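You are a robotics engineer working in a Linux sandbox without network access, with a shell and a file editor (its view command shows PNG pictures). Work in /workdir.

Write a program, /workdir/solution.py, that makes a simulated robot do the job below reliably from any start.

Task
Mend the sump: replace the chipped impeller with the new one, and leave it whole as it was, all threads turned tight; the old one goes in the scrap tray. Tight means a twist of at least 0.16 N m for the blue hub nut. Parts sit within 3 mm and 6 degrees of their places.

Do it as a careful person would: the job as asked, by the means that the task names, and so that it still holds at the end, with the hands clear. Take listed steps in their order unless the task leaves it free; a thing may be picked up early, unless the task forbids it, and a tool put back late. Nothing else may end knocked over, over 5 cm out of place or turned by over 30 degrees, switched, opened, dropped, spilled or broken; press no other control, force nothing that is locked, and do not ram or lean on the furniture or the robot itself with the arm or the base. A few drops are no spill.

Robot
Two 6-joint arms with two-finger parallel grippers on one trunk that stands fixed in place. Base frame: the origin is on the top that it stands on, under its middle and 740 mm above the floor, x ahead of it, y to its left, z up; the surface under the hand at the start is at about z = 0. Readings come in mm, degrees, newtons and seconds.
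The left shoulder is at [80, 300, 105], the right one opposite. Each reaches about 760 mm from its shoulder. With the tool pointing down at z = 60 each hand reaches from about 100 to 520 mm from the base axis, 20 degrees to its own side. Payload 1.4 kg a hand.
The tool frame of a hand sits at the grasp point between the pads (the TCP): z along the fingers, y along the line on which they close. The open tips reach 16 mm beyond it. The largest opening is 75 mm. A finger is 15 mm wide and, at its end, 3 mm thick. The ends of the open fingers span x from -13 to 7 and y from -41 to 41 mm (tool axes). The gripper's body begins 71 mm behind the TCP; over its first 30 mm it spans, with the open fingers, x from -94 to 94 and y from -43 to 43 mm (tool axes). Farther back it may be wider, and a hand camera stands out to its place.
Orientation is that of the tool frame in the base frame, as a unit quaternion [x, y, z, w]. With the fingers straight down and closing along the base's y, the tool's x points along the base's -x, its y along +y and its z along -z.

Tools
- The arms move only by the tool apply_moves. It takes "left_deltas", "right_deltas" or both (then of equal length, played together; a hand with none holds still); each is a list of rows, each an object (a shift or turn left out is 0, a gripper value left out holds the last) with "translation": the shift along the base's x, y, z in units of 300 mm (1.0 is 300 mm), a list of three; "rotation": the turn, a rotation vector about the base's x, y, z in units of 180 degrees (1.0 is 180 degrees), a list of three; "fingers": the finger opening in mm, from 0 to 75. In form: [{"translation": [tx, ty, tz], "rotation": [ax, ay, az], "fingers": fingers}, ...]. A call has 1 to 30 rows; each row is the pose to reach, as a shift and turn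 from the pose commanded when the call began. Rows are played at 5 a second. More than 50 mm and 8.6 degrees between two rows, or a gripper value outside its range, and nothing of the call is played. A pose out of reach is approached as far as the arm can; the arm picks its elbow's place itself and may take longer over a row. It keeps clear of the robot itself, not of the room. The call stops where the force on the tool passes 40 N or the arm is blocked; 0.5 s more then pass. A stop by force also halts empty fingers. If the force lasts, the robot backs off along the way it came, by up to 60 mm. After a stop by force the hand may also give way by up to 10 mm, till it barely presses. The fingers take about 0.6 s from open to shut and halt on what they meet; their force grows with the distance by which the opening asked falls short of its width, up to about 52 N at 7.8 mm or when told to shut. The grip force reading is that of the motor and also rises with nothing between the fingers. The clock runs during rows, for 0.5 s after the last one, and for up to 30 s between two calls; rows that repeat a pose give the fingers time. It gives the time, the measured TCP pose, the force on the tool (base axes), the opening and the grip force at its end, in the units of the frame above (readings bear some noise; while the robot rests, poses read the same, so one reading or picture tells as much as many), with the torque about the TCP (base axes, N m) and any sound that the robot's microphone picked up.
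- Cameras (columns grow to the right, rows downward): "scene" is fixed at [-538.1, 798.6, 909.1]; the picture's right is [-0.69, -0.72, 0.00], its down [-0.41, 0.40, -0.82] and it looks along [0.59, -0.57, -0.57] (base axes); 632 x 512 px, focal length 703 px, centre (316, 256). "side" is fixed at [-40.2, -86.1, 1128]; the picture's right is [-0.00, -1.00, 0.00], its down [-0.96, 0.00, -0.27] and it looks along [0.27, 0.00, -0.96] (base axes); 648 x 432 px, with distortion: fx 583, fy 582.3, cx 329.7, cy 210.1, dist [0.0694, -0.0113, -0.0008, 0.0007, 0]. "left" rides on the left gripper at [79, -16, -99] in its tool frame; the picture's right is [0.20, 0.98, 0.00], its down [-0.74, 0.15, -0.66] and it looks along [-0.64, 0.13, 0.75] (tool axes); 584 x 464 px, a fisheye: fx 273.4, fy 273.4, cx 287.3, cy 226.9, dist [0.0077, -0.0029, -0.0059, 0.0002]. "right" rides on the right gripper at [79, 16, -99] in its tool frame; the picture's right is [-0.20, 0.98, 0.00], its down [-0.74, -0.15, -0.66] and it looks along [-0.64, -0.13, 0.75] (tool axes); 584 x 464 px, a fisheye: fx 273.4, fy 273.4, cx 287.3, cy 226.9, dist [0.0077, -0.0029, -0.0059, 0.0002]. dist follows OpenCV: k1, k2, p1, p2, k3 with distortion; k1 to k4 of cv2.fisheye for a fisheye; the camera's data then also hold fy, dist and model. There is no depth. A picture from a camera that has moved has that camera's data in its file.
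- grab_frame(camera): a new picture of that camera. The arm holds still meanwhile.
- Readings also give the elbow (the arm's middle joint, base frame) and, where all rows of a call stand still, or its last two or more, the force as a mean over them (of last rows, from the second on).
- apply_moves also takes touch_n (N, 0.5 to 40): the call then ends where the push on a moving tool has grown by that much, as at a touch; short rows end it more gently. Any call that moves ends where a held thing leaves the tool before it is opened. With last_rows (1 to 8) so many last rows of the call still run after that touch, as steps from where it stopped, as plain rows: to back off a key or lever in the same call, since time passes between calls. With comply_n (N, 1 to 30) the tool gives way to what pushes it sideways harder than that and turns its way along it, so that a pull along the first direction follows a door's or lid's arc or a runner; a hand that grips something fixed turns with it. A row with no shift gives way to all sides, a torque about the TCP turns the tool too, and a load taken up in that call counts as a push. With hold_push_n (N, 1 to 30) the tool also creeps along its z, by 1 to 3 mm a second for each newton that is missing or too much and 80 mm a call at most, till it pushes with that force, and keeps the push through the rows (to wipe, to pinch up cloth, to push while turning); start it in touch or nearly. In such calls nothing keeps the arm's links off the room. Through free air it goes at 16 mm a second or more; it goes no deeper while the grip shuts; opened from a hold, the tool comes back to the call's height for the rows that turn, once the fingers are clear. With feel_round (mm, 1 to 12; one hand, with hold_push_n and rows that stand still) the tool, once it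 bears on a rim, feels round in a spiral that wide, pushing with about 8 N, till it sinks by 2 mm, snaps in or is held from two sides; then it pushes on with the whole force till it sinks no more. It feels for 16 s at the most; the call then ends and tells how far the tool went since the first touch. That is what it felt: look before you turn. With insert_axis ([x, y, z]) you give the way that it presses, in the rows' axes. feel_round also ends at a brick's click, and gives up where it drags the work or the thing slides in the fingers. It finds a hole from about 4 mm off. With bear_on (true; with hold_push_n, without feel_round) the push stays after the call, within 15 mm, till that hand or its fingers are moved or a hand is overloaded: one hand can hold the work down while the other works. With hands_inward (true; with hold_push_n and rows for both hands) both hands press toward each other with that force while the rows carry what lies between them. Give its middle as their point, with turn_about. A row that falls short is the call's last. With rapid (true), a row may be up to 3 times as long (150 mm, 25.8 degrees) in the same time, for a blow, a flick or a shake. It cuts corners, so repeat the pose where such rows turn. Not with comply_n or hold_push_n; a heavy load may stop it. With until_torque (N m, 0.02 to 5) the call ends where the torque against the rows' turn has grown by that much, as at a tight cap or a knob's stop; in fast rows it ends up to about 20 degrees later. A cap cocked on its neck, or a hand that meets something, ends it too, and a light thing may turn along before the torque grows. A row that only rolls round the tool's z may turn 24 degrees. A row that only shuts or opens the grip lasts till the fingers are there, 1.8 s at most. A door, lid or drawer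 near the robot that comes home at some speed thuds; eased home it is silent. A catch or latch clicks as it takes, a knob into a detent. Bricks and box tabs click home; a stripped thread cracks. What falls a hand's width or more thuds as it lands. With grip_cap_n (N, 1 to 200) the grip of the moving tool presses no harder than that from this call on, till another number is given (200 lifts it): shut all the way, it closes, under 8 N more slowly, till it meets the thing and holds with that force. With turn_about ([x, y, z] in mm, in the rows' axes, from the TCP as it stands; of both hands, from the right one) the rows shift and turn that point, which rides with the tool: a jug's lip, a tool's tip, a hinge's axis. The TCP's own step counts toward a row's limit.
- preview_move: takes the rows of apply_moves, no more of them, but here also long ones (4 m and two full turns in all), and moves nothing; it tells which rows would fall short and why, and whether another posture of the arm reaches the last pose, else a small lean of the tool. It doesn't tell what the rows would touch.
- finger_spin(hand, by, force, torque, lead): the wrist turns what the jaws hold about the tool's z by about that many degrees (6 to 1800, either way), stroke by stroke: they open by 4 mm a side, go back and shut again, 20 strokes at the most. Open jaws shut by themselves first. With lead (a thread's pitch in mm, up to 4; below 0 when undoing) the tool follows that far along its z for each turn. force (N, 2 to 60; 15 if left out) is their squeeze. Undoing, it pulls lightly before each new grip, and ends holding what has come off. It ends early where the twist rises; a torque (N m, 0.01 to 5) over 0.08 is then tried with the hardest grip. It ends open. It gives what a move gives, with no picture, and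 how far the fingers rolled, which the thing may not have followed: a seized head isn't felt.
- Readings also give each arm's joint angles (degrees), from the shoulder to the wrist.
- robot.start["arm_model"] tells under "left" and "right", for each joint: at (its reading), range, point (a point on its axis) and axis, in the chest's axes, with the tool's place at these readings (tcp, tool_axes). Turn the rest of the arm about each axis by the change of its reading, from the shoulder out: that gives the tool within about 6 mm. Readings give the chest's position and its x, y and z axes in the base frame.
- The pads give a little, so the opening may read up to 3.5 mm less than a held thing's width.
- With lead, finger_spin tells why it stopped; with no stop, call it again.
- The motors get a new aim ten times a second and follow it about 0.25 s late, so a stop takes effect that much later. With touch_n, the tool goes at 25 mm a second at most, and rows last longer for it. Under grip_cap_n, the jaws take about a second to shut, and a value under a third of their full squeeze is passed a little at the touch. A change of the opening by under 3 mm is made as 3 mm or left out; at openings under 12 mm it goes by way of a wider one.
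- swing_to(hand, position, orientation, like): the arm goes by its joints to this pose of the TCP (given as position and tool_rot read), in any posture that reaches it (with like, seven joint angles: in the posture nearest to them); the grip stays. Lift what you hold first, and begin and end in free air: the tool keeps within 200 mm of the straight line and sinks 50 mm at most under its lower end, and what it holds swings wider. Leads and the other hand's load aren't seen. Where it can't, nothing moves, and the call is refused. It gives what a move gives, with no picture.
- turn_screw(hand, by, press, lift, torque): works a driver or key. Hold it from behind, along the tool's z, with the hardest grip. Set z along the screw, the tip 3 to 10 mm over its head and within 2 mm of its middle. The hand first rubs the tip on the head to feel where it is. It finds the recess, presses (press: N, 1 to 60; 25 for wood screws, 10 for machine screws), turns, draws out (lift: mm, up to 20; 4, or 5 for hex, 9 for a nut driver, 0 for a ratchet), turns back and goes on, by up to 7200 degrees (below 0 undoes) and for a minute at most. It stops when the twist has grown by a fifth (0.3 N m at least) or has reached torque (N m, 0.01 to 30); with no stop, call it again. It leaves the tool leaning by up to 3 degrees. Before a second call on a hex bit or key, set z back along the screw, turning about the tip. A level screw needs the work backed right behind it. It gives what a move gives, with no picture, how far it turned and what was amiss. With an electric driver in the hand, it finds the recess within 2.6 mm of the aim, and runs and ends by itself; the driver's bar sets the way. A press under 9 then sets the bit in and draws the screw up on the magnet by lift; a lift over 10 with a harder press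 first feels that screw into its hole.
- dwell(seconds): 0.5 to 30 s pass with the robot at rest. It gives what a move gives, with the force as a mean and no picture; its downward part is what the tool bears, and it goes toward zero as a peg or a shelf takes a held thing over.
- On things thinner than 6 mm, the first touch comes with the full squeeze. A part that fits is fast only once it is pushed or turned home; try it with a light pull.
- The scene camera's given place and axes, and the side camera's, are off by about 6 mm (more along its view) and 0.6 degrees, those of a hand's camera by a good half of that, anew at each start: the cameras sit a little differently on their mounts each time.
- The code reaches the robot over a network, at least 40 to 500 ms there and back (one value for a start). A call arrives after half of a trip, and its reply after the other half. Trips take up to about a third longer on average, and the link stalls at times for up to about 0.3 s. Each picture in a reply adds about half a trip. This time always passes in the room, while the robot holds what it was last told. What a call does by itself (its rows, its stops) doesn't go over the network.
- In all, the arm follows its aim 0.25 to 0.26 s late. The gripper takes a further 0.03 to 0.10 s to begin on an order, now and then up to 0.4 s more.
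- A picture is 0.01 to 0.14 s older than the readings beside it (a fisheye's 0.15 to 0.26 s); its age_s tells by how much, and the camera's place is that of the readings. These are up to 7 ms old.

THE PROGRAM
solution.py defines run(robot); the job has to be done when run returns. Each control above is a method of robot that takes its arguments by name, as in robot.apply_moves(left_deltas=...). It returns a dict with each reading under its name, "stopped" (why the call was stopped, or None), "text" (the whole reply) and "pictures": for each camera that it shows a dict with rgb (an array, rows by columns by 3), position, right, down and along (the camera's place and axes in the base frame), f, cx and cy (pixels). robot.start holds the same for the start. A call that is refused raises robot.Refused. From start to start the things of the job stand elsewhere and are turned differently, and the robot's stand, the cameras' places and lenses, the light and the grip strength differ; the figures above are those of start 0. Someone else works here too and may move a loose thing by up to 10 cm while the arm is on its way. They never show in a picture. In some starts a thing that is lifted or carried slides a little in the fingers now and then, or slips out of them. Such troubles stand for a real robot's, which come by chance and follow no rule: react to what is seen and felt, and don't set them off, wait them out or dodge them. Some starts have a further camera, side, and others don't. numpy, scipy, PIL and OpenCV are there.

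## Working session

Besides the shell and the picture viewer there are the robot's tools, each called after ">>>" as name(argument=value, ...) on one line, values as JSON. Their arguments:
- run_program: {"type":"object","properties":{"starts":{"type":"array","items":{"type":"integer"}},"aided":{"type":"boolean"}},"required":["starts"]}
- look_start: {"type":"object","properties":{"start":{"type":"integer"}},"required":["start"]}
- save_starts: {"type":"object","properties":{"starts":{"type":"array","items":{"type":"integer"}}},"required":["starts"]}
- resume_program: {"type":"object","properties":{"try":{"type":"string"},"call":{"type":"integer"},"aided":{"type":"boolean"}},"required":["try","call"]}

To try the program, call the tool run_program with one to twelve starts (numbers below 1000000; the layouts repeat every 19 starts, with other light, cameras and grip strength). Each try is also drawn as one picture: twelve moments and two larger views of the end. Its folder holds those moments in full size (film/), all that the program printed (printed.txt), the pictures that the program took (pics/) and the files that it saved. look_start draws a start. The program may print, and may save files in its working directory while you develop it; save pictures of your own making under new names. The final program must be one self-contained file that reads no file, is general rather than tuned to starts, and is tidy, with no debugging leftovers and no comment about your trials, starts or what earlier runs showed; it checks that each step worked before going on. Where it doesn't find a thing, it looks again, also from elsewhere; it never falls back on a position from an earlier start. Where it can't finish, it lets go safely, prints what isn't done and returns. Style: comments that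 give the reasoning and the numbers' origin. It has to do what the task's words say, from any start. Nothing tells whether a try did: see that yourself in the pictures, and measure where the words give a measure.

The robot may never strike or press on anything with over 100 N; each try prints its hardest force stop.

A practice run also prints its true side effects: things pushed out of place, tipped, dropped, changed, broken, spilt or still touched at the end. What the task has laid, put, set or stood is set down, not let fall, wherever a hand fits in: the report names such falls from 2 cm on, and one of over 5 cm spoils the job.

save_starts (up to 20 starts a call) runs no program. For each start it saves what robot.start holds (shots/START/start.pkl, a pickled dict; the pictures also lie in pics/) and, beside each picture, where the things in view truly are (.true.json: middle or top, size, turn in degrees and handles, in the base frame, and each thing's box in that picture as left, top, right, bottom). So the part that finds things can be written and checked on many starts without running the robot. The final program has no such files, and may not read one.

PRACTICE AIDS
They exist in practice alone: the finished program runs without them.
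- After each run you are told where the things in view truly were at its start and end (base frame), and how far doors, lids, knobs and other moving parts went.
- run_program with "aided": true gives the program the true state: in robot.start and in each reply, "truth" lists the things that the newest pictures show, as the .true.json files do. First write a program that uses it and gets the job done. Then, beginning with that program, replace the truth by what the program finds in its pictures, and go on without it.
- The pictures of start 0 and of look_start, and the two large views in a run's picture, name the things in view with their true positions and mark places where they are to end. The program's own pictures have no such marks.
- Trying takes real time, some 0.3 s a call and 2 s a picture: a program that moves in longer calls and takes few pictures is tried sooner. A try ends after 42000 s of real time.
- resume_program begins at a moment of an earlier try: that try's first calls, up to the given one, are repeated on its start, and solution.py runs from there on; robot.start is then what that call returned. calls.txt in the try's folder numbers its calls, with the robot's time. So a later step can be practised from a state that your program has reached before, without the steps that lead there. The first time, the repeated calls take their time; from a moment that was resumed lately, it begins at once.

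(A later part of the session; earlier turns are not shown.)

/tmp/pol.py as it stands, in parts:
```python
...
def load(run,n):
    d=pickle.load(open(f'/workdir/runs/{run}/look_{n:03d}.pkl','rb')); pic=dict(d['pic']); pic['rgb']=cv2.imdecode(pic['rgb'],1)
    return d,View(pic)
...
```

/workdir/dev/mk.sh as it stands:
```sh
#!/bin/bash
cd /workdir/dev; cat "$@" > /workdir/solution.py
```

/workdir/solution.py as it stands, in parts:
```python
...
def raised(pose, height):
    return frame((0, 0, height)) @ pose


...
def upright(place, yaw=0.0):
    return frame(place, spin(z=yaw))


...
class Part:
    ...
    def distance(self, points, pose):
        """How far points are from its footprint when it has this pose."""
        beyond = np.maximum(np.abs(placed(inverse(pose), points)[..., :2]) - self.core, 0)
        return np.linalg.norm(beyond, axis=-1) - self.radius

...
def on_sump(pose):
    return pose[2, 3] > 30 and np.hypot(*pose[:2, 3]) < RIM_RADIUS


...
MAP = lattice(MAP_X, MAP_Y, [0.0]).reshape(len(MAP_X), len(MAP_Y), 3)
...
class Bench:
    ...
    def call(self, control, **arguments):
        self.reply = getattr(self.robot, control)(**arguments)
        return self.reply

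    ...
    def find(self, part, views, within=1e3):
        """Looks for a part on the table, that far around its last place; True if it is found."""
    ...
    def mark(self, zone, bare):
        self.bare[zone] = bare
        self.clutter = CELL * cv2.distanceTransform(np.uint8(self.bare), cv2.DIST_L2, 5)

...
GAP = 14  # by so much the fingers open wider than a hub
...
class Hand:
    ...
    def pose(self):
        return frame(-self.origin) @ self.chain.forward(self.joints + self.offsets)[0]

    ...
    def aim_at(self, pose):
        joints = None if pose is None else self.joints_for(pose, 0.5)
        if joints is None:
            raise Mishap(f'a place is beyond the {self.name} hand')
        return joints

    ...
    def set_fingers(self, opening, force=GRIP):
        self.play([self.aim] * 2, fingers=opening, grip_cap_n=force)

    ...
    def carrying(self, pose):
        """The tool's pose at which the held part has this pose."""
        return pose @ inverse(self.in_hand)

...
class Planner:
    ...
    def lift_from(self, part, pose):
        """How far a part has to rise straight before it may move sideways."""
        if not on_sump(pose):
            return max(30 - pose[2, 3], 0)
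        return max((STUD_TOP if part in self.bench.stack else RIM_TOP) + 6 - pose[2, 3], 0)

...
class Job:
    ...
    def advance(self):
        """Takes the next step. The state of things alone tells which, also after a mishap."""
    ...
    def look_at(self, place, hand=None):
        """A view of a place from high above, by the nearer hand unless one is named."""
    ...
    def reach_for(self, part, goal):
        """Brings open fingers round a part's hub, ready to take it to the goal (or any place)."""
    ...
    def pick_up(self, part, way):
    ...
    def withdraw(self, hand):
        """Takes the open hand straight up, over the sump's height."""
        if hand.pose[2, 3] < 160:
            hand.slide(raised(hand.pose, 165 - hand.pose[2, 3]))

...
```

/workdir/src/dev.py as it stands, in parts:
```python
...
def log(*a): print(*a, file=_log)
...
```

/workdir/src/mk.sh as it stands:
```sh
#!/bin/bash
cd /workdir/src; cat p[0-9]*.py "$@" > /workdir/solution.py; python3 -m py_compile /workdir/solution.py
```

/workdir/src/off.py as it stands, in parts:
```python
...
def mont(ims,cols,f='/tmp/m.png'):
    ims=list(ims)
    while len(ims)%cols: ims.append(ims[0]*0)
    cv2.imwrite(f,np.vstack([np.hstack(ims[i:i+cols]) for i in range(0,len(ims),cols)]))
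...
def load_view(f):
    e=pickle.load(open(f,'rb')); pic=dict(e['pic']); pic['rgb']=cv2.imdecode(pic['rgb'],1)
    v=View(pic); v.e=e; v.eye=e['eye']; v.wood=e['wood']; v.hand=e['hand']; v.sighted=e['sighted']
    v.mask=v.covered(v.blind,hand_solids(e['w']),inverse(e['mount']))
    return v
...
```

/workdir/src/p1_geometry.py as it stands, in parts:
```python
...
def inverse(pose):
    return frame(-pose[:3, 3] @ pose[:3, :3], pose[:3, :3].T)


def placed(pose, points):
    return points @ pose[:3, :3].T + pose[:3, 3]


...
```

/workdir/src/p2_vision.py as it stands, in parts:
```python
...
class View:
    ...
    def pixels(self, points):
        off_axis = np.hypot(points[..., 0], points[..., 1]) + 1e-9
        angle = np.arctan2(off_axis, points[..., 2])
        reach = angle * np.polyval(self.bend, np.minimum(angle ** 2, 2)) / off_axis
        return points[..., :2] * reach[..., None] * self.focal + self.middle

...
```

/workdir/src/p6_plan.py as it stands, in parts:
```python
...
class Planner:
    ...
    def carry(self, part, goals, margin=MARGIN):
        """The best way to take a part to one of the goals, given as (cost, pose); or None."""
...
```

```bash
cd /workdir/src; cat > d_stat.py <<'E'

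# ---- dev: let go at random points of the carries, and record how the parts land ----
def _truth(bench, part):
    return [(t['centre'], t['yaw'], t['tilt']) for t in bench.reply.get('truth') or [] if 'centre' in t and t['name'].endswith(part.name)]
def _run(robot):
    job = Job(robot); job.advance(); b = job.bench
    rng = np.random.default_rng(int(abs(np.sum(robot.start['left_position'])) * 1000))
    for part in b.nut, b.arm, b.screen, b.old, b.new:
        for k in range(4):
            try:
                berth = job.planner.berths.get(part)
                goal = (raised(b.tray.pose, 4) if part is b.old else berth) if part.aboard else part.seat
                way = job.reach_for(part, goal); job.pick_up(part, way); hand = way.hand
                top = raised(way.goal, max(job.planner.lift_from(part, way.goal), 50 * (not on_sump(way.goal))))
                route = hand.route(hand.pose, hand.carrying(top), part, hand.in_hand)
                n = int(rng.integers(1, len(route))); hand.lag = np.zeros(6)
                aims = [hand.aim_at(p) for p in route[:n + 1]]
                rows = hand.rows(aims[-30:]); pose = route[n - 1] @ hand.in_hand
                rows[-1]['fingers'] = part.hub + 6
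                if len(rows) > 1: rows[-2]['fingers'] = part.hub + 6
                hand.held = None; b.call('apply_moves', **{f'{hand.name}_deltas': rows}); hand.aim = aims[-1] if not b.reply['stopped'] else hand.joints
                part.pose, part.state = pose, 'lost'; hand.set_fingers(part.hub + GAP)
                for h in job.hands: job.withdraw(h)
                first = _n[0] + 1; seen = []; views = []
                for aside in (0, 0, 0), (-70, 70, 0), (-70, -70, 0):
                    views.append(job.look_at(pose[:3, 3] + aside)); seen += _truth(b, part)
                c = np.array(seen[0][0]) - hand.origin if seen else None
                log('STEP DROP', part.name, 'from', pose[:3, 3].round(), 'looks', first, _n[0], 'lands', None if c is None else (c.round(), seen[0][1:]))
                if not seen or seen[0][2] > 5 or c[2] > 22 or c[2] > 13.5 and part is not b.old or not b.find(part, views, within=200):
                    part.state = 'scrapped'
                    if c is not None and c[2] > 50: return
                    if c is not None: b.mark(part.distance(MAP, upright(c * (1, 1, 0), seen[0][1])) < 10, False)
                    break
            except (Mishap, GiveUp, robot.Refused) as e:
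                log('STEP !!!!', e)
                if any(h.held for h in job.hands) or part.aboard or part.state == 'lost': return
                part.state = 'scrapped'; break
E
./mk.sh dev.py d_stat.py; cd ..
```

```text
(no output)
```

>>> run_program(starts=[0,1,2,3,4,5,6,7,8,10], aided=true)

```text
start 0: the program ran to its end; ended at 311 s after 172 calls; force stops 0; side effects: none; picture: runs/038_start0/film.png
truly, at the start (base frame, mm): new impeller middle [83.0, 150.0, 11.0], turned 133.0 degrees; filter screen middle [283.0, 60.0, 83.0], turned -90.0 degrees; spare spray arm middle [283.0, 60.0, 104.0], turned -90.0 degrees; blue hub nut middle [283.0, 60.0, 125.0], turned -90.0 degrees; scrap tray top [314.0, -146.0, 4.0], turned 109.0 degrees; sump leaflet middle [506.0, -240.0, 133.0], turned -89.0 degrees; white key cap middle [348.0, 450.0, 14.0], turned -95.0 degrees; scrap tray middle [314.0, -146.0, 13.0], turned -71.0 degrees; purple key cap middle [348.0, 510.0, 14.0], turned -85.0 degrees; panel fascia middle [233.0, 475.0, 21.0], turned -92.0 degrees; thumb nut middle [418.0, 540.0, 8.0], turned -90.0 degrees; red key cap middle [348.0, 570.0, 14.0], turned -100.0 degrees; thumb nut middle [418.0, 610.0, 8.0], turned -90.0 degrees; green key cap middle [348.0, 630.0, 14.0], turned -80.0 degrees; grey bonnet middle [173.0, -600.0, 30.0], turned -90.0 degrees
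truly, at the end (base frame, mm): new impeller middle [83.0, 150.0, 11.0], turned 133.0 degrees; filter screen middle [283.0, 60.0, 83.0], turned -90.0 degrees; spare spray arm middle [283.0, 60.0, 104.0], turned -90.0 degrees; blue hub nut middle [338.0, 93.0, 85.0], turned 175.0 degrees; scrap tray top [314.0, -146.0, 4.0], turned 109.0 degrees; sump leaflet middle [506.0, -240.0, 133.0], turned -89.0 degrees; scrap tray middle [314.0, -146.0, 13.0], turned -71.0 degrees; grey bonnet middle [173.0, -600.0, 30.0], turned -90.0 degrees; steel plunger middle [83.0, -618.0, 25.0], turned -90.0 degrees; grey bonnet middle [173.0, -685.0, 30.0], turned -90.0 degrees; plunger block middle [83.0, -640.0, 8.0], turned -90.0 degrees; steel plunger middle [83.0, -662.0, 25.0], turned -90.0 degrees; white key cap middle [348.0, 450.0, 14.0], turned -95.0 degrees; panel fascia middle [233.0, 475.0, 21.0], turned -92.0 degrees; red diaphragm middle [3.0, -610.0, 8.0], turned -90.0 degrees

start 1: the program ran to its end; ended at 454 s after 233 calls; force stops 0; side effects: none; picture: runs/038_start1/film.png
truly, at the start (base frame, mm): new impeller middle [311.0, 137.0, 11.0], turned -41.0 degrees; filter screen middle [233.0, -40.0, 83.0], turned -90.0 degrees; spare spray arm middle [233.0, -40.0, 104.0], turned -90.0 degrees; blue hub nut middle [233.0, -40.0, 125.0], turned -90.0 degrees; scrap tray top [238.0, -238.0, 4.0], turned 103.0 degrees; scrap tray middle [238.0, -238.0, 13.0], turned -77.0 degrees; white key cap middle [298.0, 350.0, 14.0], turned -95.0 degrees; sump leaflet middle [478.0, -366.0, 133.0], turned -86.0 degrees; thumb nut middle [368.0, 440.0, 8.0], turned -90.0 degrees; purple key cap middle [298.0, 410.0, 14.0], turned -85.0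 degrees; red key cap middle [298.0, 470.0, 14.0], turned -100.0 degrees; thumb nut middle [368.0, 510.0, 8.0], turned -90.0 degrees; panel fascia middle [183.0, 375.0, 21.0], turned -92.0 degrees; green key cap middle [298.0, 530.0, 14.0], turned -80.0 degrees; panel leaflet middle [522.0, 700.0, 133.0], turned -90.0 degrees
truly, at the end (base frame, mm): new impeller middle [311.0, 137.0, 11.0], turned -41.0 degrees; filter screen middle [232.0, -40.0, 83.0], turned -90.0 degrees; spare spray arm middle [295.0, -23.0, 86.0], turned -80.0 degrees; blue hub nut middle [312.0, -307.0, 10.0], turned 105.0 degrees; scrap tray top [238.0, -238.0, 4.0], turned 103.0 degrees; white key cap middle [298.0, 350.0, 14.0], turned -95.0 degrees; purple key cap middle [298.0, 410.0, 14.0], turned -85.0 degrees; panel fascia middle [183.0, 375.0, 21.0], turned -92.0 degrees; red key cap middle [298.0, 470.0, 14.0], turned -100.0 degrees; scrap tray middle [238.0, -238.0, 13.0], turned -77.0 degrees; thumb nut middle [368.0, 440.0, 8.0], turned -90.0 degrees; sump leaflet middle [478.0, -366.0, 133.0], turned -86.0 degrees; panel leaflet middle [522.0, 700.0, 133.0], turned -90.0 degrees

start 2: the program ran to its end; ended at 519 s after 342 calls; force stops 0; side effects: none; picture: runs/038_start2/film.png
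truly, at the start (base frame, mm): new impeller middle [248.0, 273.0, 11.0], turned 157.0 degrees; filter screen middle [283.0, 60.0, 83.0], turned -90.0 degrees; spare spray arm middle [283.0, 60.0, 104.0], turned -90.0 degrees; blue hub nut middle [283.0, 60.0, 125.0], turned -90.0 degrees; scrap tray top [245.0, -247.0, 4.0], turned 63.0 degrees; sump leaflet middle [552.0, -264.0, 133.0], turned -86.0 degrees; white key cap middle [348.0, 450.0, 14.0], turned -95.0 degrees; scrap tray middle [245.0, -247.0, 13.0], turned -117.0 degrees; purple key cap middle [348.0, 510.0, 14.0], turned -85.0 degrees; panel fascia middle [233.0, 475.0, 21.0], turned -92.0 degrees; thumb nut middle [418.0, 540.0, 8.0], turned -90.0 degrees; red key cap middle [348.0, 570.0, 14.0], turned -100.0 degrees; thumb nut middle [418.0, 610.0, 8.0], turned -90.0 degrees; green key cap middle [348.0, 630.0, 14.0], turned -80.0 degrees; grey bonnet middle [173.0, -600.0, 30.0], turned -90.0 degrees
truly, at the end (base frame, mm):

start 3: the program ran to its end; ended at 413 s after 209 calls; force stops 0; side effects: none; picture: runs/038_start3/film.png
truly, at the start (base frame, mm): new impeller middle [446.0, 260.0, 11.0], turned -143.0 degrees; filter screen middle [333.0, 60.0, 83.0], turned -90.0 degrees; spare spray arm middle [333.0, 60.0, 104.0], turned -90.0 degrees; blue hub nut middle [333.0, 60.0, 125.0], turned -90.0 degrees; scrap tray top [271.0, -165.0, 4.0], turned 112.0 degrees; white key cap middle [398.0, 450.0, 14.0], turned -95.0 degrees; scrap tray middle [271.0, -165.0, 13.0], turned -68.0 degrees; panel fascia middle [283.0, 475.0, 21.0], turned -92.0 degrees; purple key cap middle [398.0, 510.0, 14.0], turned -85.0 degrees; sump leaflet middle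 [596.0, -158.0, 133.0], turned -96.0 degrees; thumb nut middle [468.0, 540.0, 8.0], turned -90.0 degrees; red key cap middle [398.0, 570.0, 14.0], turned -100.0 degrees; thumb nut middle [468.0, 610.0, 8.0], turned -90.0 degrees; green key cap middle [398.0, 630.0, 14.0], turned -80.0 degrees; grey bonnet middle [223.0, -600.0, 30.0], turned -90.0 degrees; steel plunger middle [133.0, -618.0, 25.0], turned -90.0 degrees
truly, at the end (base frame, mm): new impeller middle [446.0, 260.0, 11.0], turned -143.0 degrees; filter screen middle [333.0, 60.0, 83.0], turned -90.0 degrees; spare spray arm middle [333.0, 60.0, 104.0], turned -90.0 degrees; blue hub nut middle [369.0, 51.0, 92.0], turned 25.0 degrees; scrap tray top [271.0, -165.0, 4.0], turned 112.0 degrees; scrap tray middle [271.0, -165.0, 13.0], turned -68.0 degrees; grey bonnet middle [223.0, -600.0, 30.0], turned -90.0 degrees; steel plunger middle [133.0, -618.0, 25.0], turned -90.0 degrees; plunger block middle [133.0, -640.0, 8.0], turned -90.0 degrees; grey bonnet middle [223.0, -685.0, 30.0], turned -90.0 degrees; steel plunger middle [133.0, -662.0, 25.0], turned -90.0 degrees; red diaphragm middle [53.0, -610.0, 8.0], turned -90.0 degrees; sump leaflet middle [596.0, -158.0, 133.0], turned -96.0 degrees

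start 4: the program ran to its end; ended at 454 s after 208 calls; force stops 0; side effects: none; picture: runs/038_start4/film.png
truly, at the start (base frame, mm): new impeller middle [109.0, -22.0, 11.0], turned -22.0 degrees; filter screen middle [333.0, -90.0, 83.0], turned -90.0 degrees; spare spray arm middle [333.0, -90.0, 104.0], turned -90.0 degrees; blue hub nut middle [333.0, -90.0, 125.0], turned -90.0 degrees; scrap tray top [331.0, -361.0, 4.0], turned 59.0 degrees; white key cap middle [398.0, 300.0, 14.0], turned -95.0 degrees; purple key cap middle [398.0, 360.0, 14.0], turned -85.0 degrees; scrap tray middle [331.0, -361.0, 13.0], turned -121.0 degrees; panel fascia middle [283.0, 325.0, 21.0], turned -92.0 degrees; thumb nut middle [468.0, 390.0, 8.0], turned -90.0 degrees; red key cap middle [398.0, 420.0, 14.0], turned -100.0 degrees; sump leaflet middle [569.0, -304.0, 133.0], turned -83.0 degrees; thumb nut middle [468.0, 460.0, 8.0], turned -90.0 degrees; green key cap middle [398.0, 480.0, 14.0], turned -80.0 degrees; panel leaflet middle [622.0, 650.0, 133.0], turned -90.0 degrees
truly, at the end (base frame, mm): new impeller middle [109.0, -22.0, 11.0], turned -22.0 degrees; filter screen middle [333.0, -90.0, 83.0], turned -90.0 degrees; spare spray arm middle [271.0, -58.0, 96.0], turned -78.0 degrees; blue hub nut middle [318.0, -265.0, 10.0], turned -56.0 degrees; scrap tray top [331.0, -361.0, 4.0], turned 59.0 degrees; panel fascia middle [283.0, 325.0, 21.0], turned -92.0 degrees; purple key cap middle [398.0, 360.0, 14.0], turned -85.0 degrees; white key cap middle [398.0, 300.0, 14.0], turned -95.0 degrees; red key cap middle [398.0, 420.0, 14.0], turned -100.0 degrees; green key cap middle [398.0, 480.0, 14.0], turned -80.0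 degrees; thumb nut middle [468.0, 390.0, 8.0], turned -90.0 degrees; scrap tray middle [331.0, -361.0, 13.0], turned -121.0 degrees; sump leaflet middle [569.0, -304.0, 133.0], turned -83.0 degrees

start 5: the program ran to its end; ended at 371 s after 181 calls; force stops 0; side effects: none; picture: runs/038_start5/film.png
truly, at the start (base frame, mm): new impeller middle [64.0, 130.0, 11.0], turned 98.0 degrees; filter screen middle [233.0, 10.0, 83.0], turned -90.0 degrees; spare spray arm middle [233.0, 10.0, 104.0], turned -90.0 degrees; blue hub nut middle [233.0, 10.0, 125.0], turned -90.0 degrees; scrap tray top [238.0, -254.0, 4.0], turned 110.0 degrees; scrap tray middle [238.0, -254.0, 13.0], turned -70.0 degrees; white key cap middle [298.0, 400.0, 14.0], turned -95.0 degrees; sump leaflet middle [471.0, -210.0, 133.0], turned -88.0 degrees; purple key cap middle [298.0, 460.0, 14.0], turned -85.0 degrees; thumb nut middle [368.0, 490.0, 8.0], turned -90.0 degrees; panel fascia middle [183.0, 425.0, 21.0], turned -92.0 degrees; red key cap middle [298.0, 520.0, 14.0], turned -100.0 degrees; thumb nut middle [368.0, 560.0, 8.0], turned -90.0 degrees; green key cap middle [298.0, 580.0, 14.0], turned -80.0 degrees
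truly, at the end (base frame, mm): new impeller middle [64.0, 130.0, 11.0], turned 98.0 degrees; filter screen middle [233.0, 10.0, 83.0], turned -90.0 degrees; spare spray arm middle [233.0, 10.0, 104.0], turned -90.0 degrees; blue hub nut middle [234.0, 17.0, 132.0], turned 1.0 degrees; scrap tray top [238.0, -254.0, 4.0], turned 110.0 degrees; white key cap middle [298.0, 400.0, 14.0], turned -95.0 degrees; panel fascia middle [183.0, 425.0, 21.0], turned -92.0 degrees; purple key cap middle [298.0, 460.0, 14.0], turned -85.0 degrees; scrap tray middle [238.0, -254.0, 13.0], turned -70.0 degrees; sump leaflet middle [471.0, -210.0, 133.0], turned -88.0 degrees

start 6: the program ran to its end; ended at 450 s after 235 calls; force stops 0; side effects: none; picture: runs/038_start6/film.png
truly, at the start (base frame, mm): new impeller middle [176.0, 212.0, 11.0], turned 53.0 degrees; filter screen middle [283.0, 60.0, 83.0], turned -90.0 degrees; spare spray arm middle [283.0, 60.0, 104.0], turned -90.0 degrees; blue hub nut middle [283.0, 60.0, 125.0], turned -90.0 degrees; scrap tray top [233.0, -224.0, 4.0], turned 61.0 degrees; sump leaflet middle [549.0, -280.0, 133.0], turned -88.0 degrees; white key cap middle [348.0, 450.0, 14.0], turned -95.0 degrees; scrap tray middle [233.0, -224.0, 13.0], turned -119.0 degrees; purple key cap middle [348.0, 510.0, 14.0], turned -85.0 degrees; panel fascia middle [233.0, 475.0, 21.0], turned -92.0 degrees; thumb nut middle [418.0, 540.0, 8.0], turned -90.0 degrees; red key cap middle [348.0, 570.0, 14.0], turned -100.0 degrees; thumb nut middle [418.0, 610.0, 8.0], turned -90.0 degrees; green key cap middle [348.0, 630.0, 14.0], turned -80.0 degrees; grey bonnet middle [173.0, -600.0, 30.0], turned -90.0 degrees
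truly, at the end (base frame, mm): new impeller middle [176.0, 212.0, 11.0], turned 53.0 degrees; filter screen middle [283.0, 60.0, 83.0], turned -90.0 degrees; spare spray arm middle [324.0, 118.0, 87.0], turned -64.0 degrees; blue hub nut middle [311.0, 354.0, 10.0], turned 153.0 degrees; scrap tray top [233.0, -224.0, 4.0], turned 61.0 degrees; scrap tray middle [233.0, -224.0, 13.0], turned -119.0 degrees; sump leaflet middle [549.0, -280.0, 133.0], turned -88.0 degrees; grey bonnet middle [173.0, -600.0, 30.0], turned -90.0 degrees; steel plunger middle [83.0, -618.0, 25.0], turned -90.0 degrees; grey bonnet middle [173.0, -685.0, 30.0], turned -90.0 degrees; plunger block middle [83.0, -640.0, 8.0], turned -90.0 degrees; steel plunger middle [83.0, -662.0, 25.0], turned -90.0 degrees; white key cap middle [348.0, 450.0, 14.0], turned -95.0 degrees; panel fascia middle [233.0, 475.0, 21.0], turned -92.0 degrees; red diaphragm middle [3.0, -610.0, 8.0], turned -90.0 degrees

start 7: the program ran to its end; ended at 465 s after 246 calls; force stops 0; side effects: none; picture: runs/038_start7/film.png
truly, at the start (base frame, mm): new impeller middle [224.0, 183.0, 11.0], turned -132.0 degrees; filter screen middle [233.0, 10.0, 83.0], turned -90.0 degrees; spare spray arm middle [233.0, 10.0, 104.0], turned -90.0 degrees; blue hub nut middle [233.0, 10.0, 125.0], turned -90.0 degrees; scrap tray top [234.0, -231.0, 4.0], turned 85.0 degrees; sump leaflet middle [478.0, -322.0, 133.0], turned -95.0 degrees; white key cap middle [298.0, 400.0, 14.0], turned -95.0 degrees; scrap tray middle [234.0, -231.0, 13.0], turned -95.0 degrees; purple key cap middle [298.0, 460.0, 14.0], turned -85.0 degrees; thumb nut middle [368.0, 490.0, 8.0], turned -90.0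 degrees; panel fascia middle [183.0, 425.0, 21.0], turned -92.0 degrees; red key cap middle [298.0, 520.0, 14.0], turned -100.0 degrees; thumb nut middle [368.0, 560.0, 8.0], turned -90.0 degrees; green key cap middle [298.0, 580.0, 14.0], turned -80.0 degrees
truly, at the end (base frame, mm): new impeller middle [224.0, 183.0, 11.0], turned -132.0 degrees; filter screen middle [233.0, 10.0, 83.0], turned -90.0 degrees; spare spray arm middle [241.0, 6.0, 125.0], turned -114.0 degrees; blue hub nut middle [527.0, 94.0, 10.0], turned -71.0 degrees; scrap tray top [234.0, -231.0, 4.0], turned 85.0 degrees; white key cap middle [298.0, 400.0, 14.0], turned -95.0 degrees; panel fascia middle [183.0, 425.0, 21.0], turned -92.0 degrees; purple key cap middle [298.0, 460.0, 14.0], turned -85.0 degrees; red key cap middle [298.0, 520.0, 14.0], turned -100.0 degrees; thumb nut middle [368.0, 490.0, 8.0], turned -90.0 degrees; scrap tray middle [234.0, -231.0, 13.0], turned -95.0 degrees; green key cap middle [298.0, 580.0, 14.0], turned -80.0 degrees; thumb nut middle [368.0, 560.0, 8.0], turned -90.0 degrees; sump leaflet middle [478.0, -322.0, 133.0], turned -95.0 degrees

start 8: the program ran to its end; ended at 497 s after 207 calls; force stops 0; side effects: none; picture: runs/038_start8/film.png
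truly, at the start (base frame, mm): new impeller middle [100.0, 114.0, 11.0], turned -22.0 degrees; filter screen middle [333.0, 10.0, 83.0], turned -90.0 degrees; spare spray arm middle [333.0, 10.0, 104.0], turned -90.0 degrees; blue hub nut middle [333.0, 10.0, 125.0], turned -90.0 degrees; scrap tray top [297.0, -162.0, 4.0], turned 87.0 degrees; white key cap middle [398.0, 400.0, 14.0], turned -95.0 degrees; purple key cap middle [398.0, 460.0, 14.0], turned -85.0 degrees; panel fascia middle [283.0, 425.0, 21.0], turned -92.0 degrees; scrap tray middle [297.0, -162.0, 13.0], turned -93.0 degrees; sump leaflet middle [603.0, -225.0, 133.0], turned -94.0 degrees; thumb nut middle [468.0, 490.0, 8.0], turned -90.0 degrees; red key cap middle [398.0, 520.0, 14.0], turned -100.0 degrees; thumb nut middle [468.0, 560.0, 8.0], turned -90.0 degrees; green key cap middle [398.0, 580.0, 14.0], turned -80.0 degrees; grey bonnet middle [223.0, -650.0, 30.0], turned -90.0 degrees
truly, at the end (base frame, mm): new impeller middle [100.0, 114.0, 11.0], turned -22.0 degrees; filter screen middle [333.0, 10.0, 83.0], turned -90.0 degrees; spare spray arm middle [333.0, 10.0, 104.0], turned -90.0 degrees; blue hub nut middle [346.0, -20.0, 122.0], turned 65.0 degrees; scrap tray top [297.0, -162.0, 4.0], turned 87.0 degrees; panel fascia middle [283.0, 425.0, 21.0], turned -92.0 degrees; scrap tray middle [297.0, -162.0, 13.0], turned -93.0 degrees; white key cap middle [398.0, 400.0, 14.0], turned -95.0 degrees; purple key cap middle [398.0, 460.0, 14.0], turned -85.0 degrees; red key cap middle [398.0, 520.0, 14.0], turned -100.0 degrees; thumb nut middle [468.0, 490.0, 8.0], turned -90.0 degrees; green key cap middle [398.0, 580.0, 14.0], turned -80.0 degrees; thumb nut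 middle [468.0, 560.0, 8.0], turned -90.0 degrees; sump leaflet middle [603.0, -225.0, 133.0], turned -94.0 degrees

start 10: the program ran to its end; ended at 607 s after 370 calls; force stops 0; side effects: impeller worn was dropped, not set down; picture: runs/038_start10/film.png
truly, at the start (base frame, mm): new impeller middle [159.0, 127.0, 11.0], turned 118.0 degrees; filter screen middle [233.0, -90.0, 83.0], turned -90.0 degrees; spare spray arm middle [233.0, -90.0, 104.0], turned -90.0 degrees; blue hub nut middle [233.0, -90.0, 125.0], turned -90.0 degrees; scrap tray top [238.0, -326.0, 4.0], turned 57.0 degrees; white key cap middle [298.0, 300.0, 14.0], turned -95.0 degrees; scrap tray middle [238.0, -326.0, 13.0], turned -123.0 degrees; thumb nut middle [368.0, 390.0, 8.0], turned -90.0 degrees; purple key cap middle [298.0, 360.0, 14.0], turned -85.0 degrees; sump leaflet middle [467.0, -324.0, 133.0], turned -85.0 degrees; red key cap middle [298.0, 420.0, 14.0], turned -100.0 degrees; thumb nut middle [368.0, 460.0, 8.0], turned -90.0 degrees; green key cap middle [298.0, 480.0, 14.0], turned -80.0 degrees; panel fascia middle [183.0, 325.0, 21.0], turned -92.0 degrees; panel leaflet middle [522.0, 650.0, 133.0], turned -90.0 degrees
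truly, at the end (base frame, mm): new impeller middle [237.0, -36.0, 66.0], turned -106.0 degrees; debris cup middle [233.0, -43.0, 57.0], turned -90.0 degrees; filter screen middle [286.0, -414.0, 24.0], turned -140.0 degrees; spare spray arm middle [270.0, 21.0, 13.0], turned -179.0 degrees; blue hub nut middle [340.0, -253.0, 10.0], turned -76.0 degrees; chipped impeller middle [278.0, -363.0, 34.0], turned -120.0 degrees; scrap tray top [212.0, -315.0, 4.0], turned 47.0 degrees; purple key cap middle [298.0, 360.0, 14.0], turned -85.0 degrees; white key cap middle [298.0, 300.0, 14.0], turned -95.0 degrees; red key cap middle [298.0, 420.0, 14.0], turned -100.0 degrees; thumb nut middle [368.0, 390.0, 8.0], turned -90.0 degrees; panel fascia middle [183.0, 325.0, 21.0], turned -92.0 degrees; green key cap middle [298.0, 480.0, 14.0], turned -80.0 degrees; thumb nut middle [368.0, 460.0, 8.0], turned -90.0 degrees; scrap tray middle [212.0, -315.0, 13.0], turned -133.0 degrees; sump leaflet middle [469.0, -324.0, 133.0], turned -85.0 degrees
```

```bash
cd /workdir; for s in 0 1 2 3 4 5 6 7 8 10; do grep -E "STEP DROP|STEP !!!!|Traceback|Error" runs/038_start$s/log.txt | sed -E "s/^STEP (DROP )?/$s /; s/array//; s/ +/ /g; s/\. / /g"; done
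```

```text
0 hub nut from [ 31 72 130.] looks 13 15 lands (([60., 33., 83.]), (175.0, 180))
1 hub nut from [ 96 -279 68.] looks 13 15 lands (([ 80., -267., 10.]), (105.0, 180))
1 spray arm from [ 35 21 140.] looks 18 20 lands (([62., 16., 84.]), (-80.0, 177))
2 hub nut from [136 74 103.] looks 13 15 lands (([208., 32., 9.]), (-2.0, 0))
2 hub nut from [151 6 88.] looks 18 20 lands (([213., 6., 8.]), (17.0, 0))
2 hub nut from [ 89 -11 108.] looks 23 25 lands (([166., -11., 8.]), (179.0, 180))
2 spray arm from [ 82 69 107.] looks 28 30 lands None
2 filter screen from [ 1 -1 141.] looks 33 35 lands None
2 !!!! the chipped impeller is not where it was
3 hub nut from [ 49 236 69.] looks 13 15 lands (([ 54., 205., 8.]), (13.0, 0))
3 hub nut from [ 11 17 139.] looks 18 20 lands (([33., -9., 88.]), (25.0, 90))
4 hub nut from [ -29 -183 126.] looks 13 15 lands (([ -9., -174., 9.]), (-56.0, 0))
4 !!!! neither hand can take the hub nut
4 spray arm from [-73 41 124.] looks 18 20 lands (([-56., 32., 95.]), (-78.0, 90))
5 hub nut from [ 1 2 139.] looks 13 15 lands (([ 20., 3., 133.]), (1.0, 41))
6 hub nut from [ 36 239 68.] looks 13 15 lands (([ 40., 210., 9.]), (8.0, 0))
6 !!!! row 5 steps farther than a row can; nothing moved
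6 spray arm from [ 49 77 110.] looks 20 22 lands (([44., 58., 84.]), (-64.0, 0))
7 hub nut from [101 44 113.] looks 13 15 lands (([166., 16., 8.]), (-139.0, 0))
7 hub nut from [ 95 -1 107.] looks 18 20 lands (([298., 85., 7.]), (-71.0, 180))
7 spray arm from [ 35 25 139.] looks 23 25 lands (([ 12., -3., 123.]), (-114.0, 42))
8 hub nut from [ 35 -269 66.] looks 13 15 lands (([ 38., -251., 11.]), (-64.0, 0))
8 hub nut from [ 7 -12 140.] looks 18 20 lands (([ 18., -31., 122.]), (65.0, 11))
10 hub nut from [ 97 -204 134.] looks 13 15 lands (([ 101., -190., 8.]), (-83.0, 0))
10 hub nut from [ 94 -152 72.] looks 18 20 lands (([ 99., -170., 9.]), (-77.0, 0))
10 hub nut from [ 95 -146 76.] looks 23 25 lands (([ 106., -166., 8.]), (-76.0, 0))
10 !!!! neither hand can take the hub nut
10 spray arm from [ 66 107 155.] looks 28 30 lands (([ 36., 107., 8.]), (-179.0, 9))
10 filter screen from [ 110 -310 190.] looks 33 35 lands (([ 53., -328., 23.]), (-140.0, 9))
10 !!!! row 1 steps farther than a row can; nothing moved
10 new impeller from [ 6 5 142.] looks 40 42 lands (([ 2., 51., 61.]), (-106.0, 180))
```

```bash
cd /workdir; grep -c "slipped" runs/0{25,29,30,32,33,34,36,37}_*/printed.txt | grep -v ":0"; ls -d runs/0{25,29,30,32,33,34,36,37}_* | wc -l; grep -h "Trying" runs/0{32,33,34,36,37}_*/printed.txt | sort | uniq -c | sort -rn | head -20; for f in runs/033_start{200,219,214}/log.txt; do grep -B3 -A8 "slipped out" $f | grep -v refused | sed -E 's/ F \[[^]]*\] T \[[^]]*\]//; s/ +/ /g' | cut -c1-170; echo; done
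```

```text
runs/025_start10/printed.txt:1
runs/029_start9/printed.txt:1
runs/032_start111/printed.txt:1
runs/033_start200/printed.txt:2
runs/033_start214/printed.txt:1
runs/033_start219/printed.txt:1
runs/037_start411/printed.txt:1
runs/037_start501/printed.txt:1
runs/037_start502/printed.txt:1
runs/037_start503/printed.txt:1
96
     14 Trying again: neither hand can take the spray arm.
      2 Trying again: the spray arm slipped out of the right hand.
      2 Trying again: the spray arm slipped out of the left hand.
      2 Trying again: the spray arm is not where it was.
      2 Trying again: the fingers missed the filter screen.
      2 Trying again: the filter screen slipped out of the left hand.
      1 Trying again: the spray arm is not down in its seat.
      1 Trying again: the right hand finds no clear way.
      1 Trying again: the hub nut slipped out of the right hand.
      1 Trying again: the fingers missed the spray arm.
      1 Trying again: the fingers missed the new impeller.
      1 Trying again: the filter screen slipped out of the right hand.
      1 Trying again: the chipped impeller slipped out of the right hand.
      1 Trying again: something is in the way of the filter screen.
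 !! 635.7 ['stopped in row 3 (right hand): the held thing left the tool']
637 r set_fingers<check_hold<play [ 12.4 -437.4 48.5] yaw -45 tilt 0.6 w 50.6 
637 r slide<lift<pick_up [ 12.4 -437.4 48.5] yaw -45 tilt 0.6 w 50.6 
STEP 637 !!!! Mishap the filter screen slipped out of the right hand
STEP 637 c288 search filter screen
640 r slide<withdraw<search [ 13.6 -438.7 159.2] yaw -45 tilt 0.8 w 50.6 
642 r travel<look_at<search [ -5.9 -415.4 172. ] yaw -50 tilt 1.7 w 50.6 
 LOOK 37 r False shape:0.00/0 d[0. 0. 0. 0. 0. 0.] S [233.2 -86.4 1.9] 
 FIND filter screen True [ 11.9 -438.5 -0.3] yaw -90.1 screen_shape:0.97/101 d[-0.1 -0.5 -0.3 -0.7 1.2 0. ]
STEP 643 c291 put_on filter screen
646 r travel<make_way<plan [ 40.2 -271.4 183.2] yaw -15 tilt 4.1 w 50.6 
647 l set_fingers<plan<reach_for [ 60.8 447.5 186.3] yaw 15 tilt 0.2 w 50.6 
--
 !! 739.9 ['stopped in row 5 (right hand): the held thing left the tool']
742 r set_fingers<check_hold<play [ 81. 126.2 136.3] yaw 13 tilt 8.0 w 55.4 
742 r travel<fit<put_on [ 81. 126.2 136.3] yaw 13 tilt 8.0 w 55.4 
STEP 742 !!!! Mishap the spray arm slipped out of the right hand
STEP 742 c351 search spray arm
743 r slide<withdraw<search [ 80.5 126.9 161. ] yaw 13 tilt 11.5 w 55.4 
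749 r travel<make_way<look_at [ 36.4 -266.8 181.3] yaw -15 tilt 4.4 w 55.4 
754 l travel<look_at<search [ 65.6 147. 176.5] yaw -48 tilt 3.1 w 55.6 
 LOOK 45 l True shape:1.00/241 d[-0.7 -0.2 1.2 0. 0.2 0. ] S [213.2 -90.2 -1. ] 
 FIND spray arm True [ 96.3 154.8 -0.5] yaw 179.5 spray_arm_shape:1.00/93 d[ 0.3 -1.2 -0.5 -0. 0. -0.5]
STEP 756 c355 put_on spray arm
761 l travel<make_way<plan [ 60.1 446.2 185.8] yaw 14 tilt 0.5 w 55.6 

 !! 786.9 ['stopped in row 1 (left hand): the held thing left the tool']
789 l set_fingers<check_hold<play [ 91.1 224.4 54.5] yaw -30 tilt 9.3 w 51.4 
789 l settle<lift<pick_up [ 91.1 224.4 54.5] yaw -30 tilt 9.3 w 51.4 
STEP 789 !!!! Mishap the filter screen slipped out of the left hand
STEP 789 c323 search filter screen
791 l slide<withdraw<search [ 90.2 224.4 160.4] yaw -30 tilt 9.1 w 51.4 
794 l travel<look_at<search [ 67. 241.3 173.6] yaw -35 tilt 0.1 w 51.4 
 LOOK 39 l True shape:0.93/227 d[ 0.4 0.4 -1. 0.1 0.2 0.1] S [210.9 -91.7 0.7] 
 FIND filter screen True [ 92.1 224.5 -1.4] yaw 45.0 screen_shape:1.00/103 d[-0.9 -0.5 -1.4 0.1 0.1 -0. ]
STEP 795 c326 put_on filter screen
800 l travel<make_way<plan [ 61. 447.9 184.1] yaw 14 tilt 0.2 w 51.4 
801 l set_fingers<plan<reach_for [ 60.9 448.3 184.1] yaw 15 tilt 0.2 w 51.4 

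 !! 541.9 ['stopped in row 1 (right hand): the held thing left the tool']
544 r set_fingers<check_hold<play [ -2.6 -32.3 109.2] yaw 15 tilt 7.5 w 28.9 
544 r relax<pull_off<pick_up [ -2.6 -32.3 109.2] yaw 15 tilt 7.5 w 28.9 
STEP 544 !!!! Mishap the chipped impeller slipped out of the right hand
STEP 544 c217 search chipped impeller
545 r slide<withdraw<search [ -5.3 -32.9 162.9] yaw 15 tilt 7.4 w 28.9 
548 r travel<look_at<search [-15.9 -54.9 172.5] yaw 61 tilt 0.3 w 28.9 
 LOOK 27 r True shape:0.99/227 d[-1. -0.3 0.3 -0. 0.1 0.1] S [214. 13.2 1.4] 
STEP 550 c220 scrap chipped impeller
558 r travel<make_way<plan [ 59.4 -369.3 183.2] yaw -14 tilt 0.2 w 28.9 
560 l set_fingers<plan<reach_for [ 40.8 344.3 185. ] yaw 15 tilt 4.0 w 28.9 
561 r set_fingers<plan<reach_for [ 59.1 -369.2 182.9] yaw -14 tilt 0.3 w 28.9 
```

```bash
cd /workdir
cat > dev/drops.py <<'E'
exec(open('/workdir/src/off.py').read())
import re
def drops(pattern):
    out=[]
    for f in sorted(glob.glob(f'/workdir/runs/{pattern}/log.txt')):
        for l in open(f):
            m=re.match(r'STEP DROP (.*) from \[(.*?)\] looks (\d+) (\d+)',l)
            if m:
                fs=[f'{f[:-8]}/look_{k:03d}.pkl' for k in range(int(m[3]),int(m[4])+1)]
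                es=[pickle.load(open(x,'rb')) for x in fs]
                tr=[t for e in es for t in e['truth'] or [] if 'centre' in t and t['name'].endswith(m[1])]
                st=pickle.load(open(f[:-8]+'/start.pkl','rb')); S=np.array([t for t in st['truth'] if 'screen' in t['name']][0]['centre'])*(1,1,0)
                out.append(dict(name=m[1],start=np.array(m[2].split(),float),files=fs,id=f'{f[14:-8]}:{m[3]}',centre=tr[-1]['centre']-S if tr else None,yaw=tr and tr[-1]['yaw'],tilt=tr and tr[-1]['tilt']))
    return out
def crop(v,c,half=45,size=240,img=None):
    p=v.pixels(placed(inverse(v.eye),np.array(c,float))); r=half*273/np.linalg.norm(v.eye[:3,3]-c); s=size/2/r
    M=np.array([[s,0,size/2-s*p[0]],[0,s,size/2-s*p[1]]])
    return cv2.warpAffine(np.uint8(np.clip(v.image,0,255))[...,::-1] if img is None else img,M,(size,size),flags=cv2.INTER_CUBIC),M
E
cat > /tmp/d1.py <<'E'
exec(open('/workdir/dev/drops.py').read())
ims=[]
for d in drops('038_*'):
    if d['centre'] is not None and d['tilt']>5:
        for f in d['files']:
            im,_=crop(load_view(f),d['centre'],45 if 'arm' not in d['name'] and 'screen' not in d['name'] else 120,200)
            cv2.putText(im,f"{d['id'][9:]} {d['tilt']}",(2,14),0,.5,(0,255,255),1); ims.append(im)
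mont(ims,9)
E
python3 /tmp/d1.py
```

```text
(no output)
```

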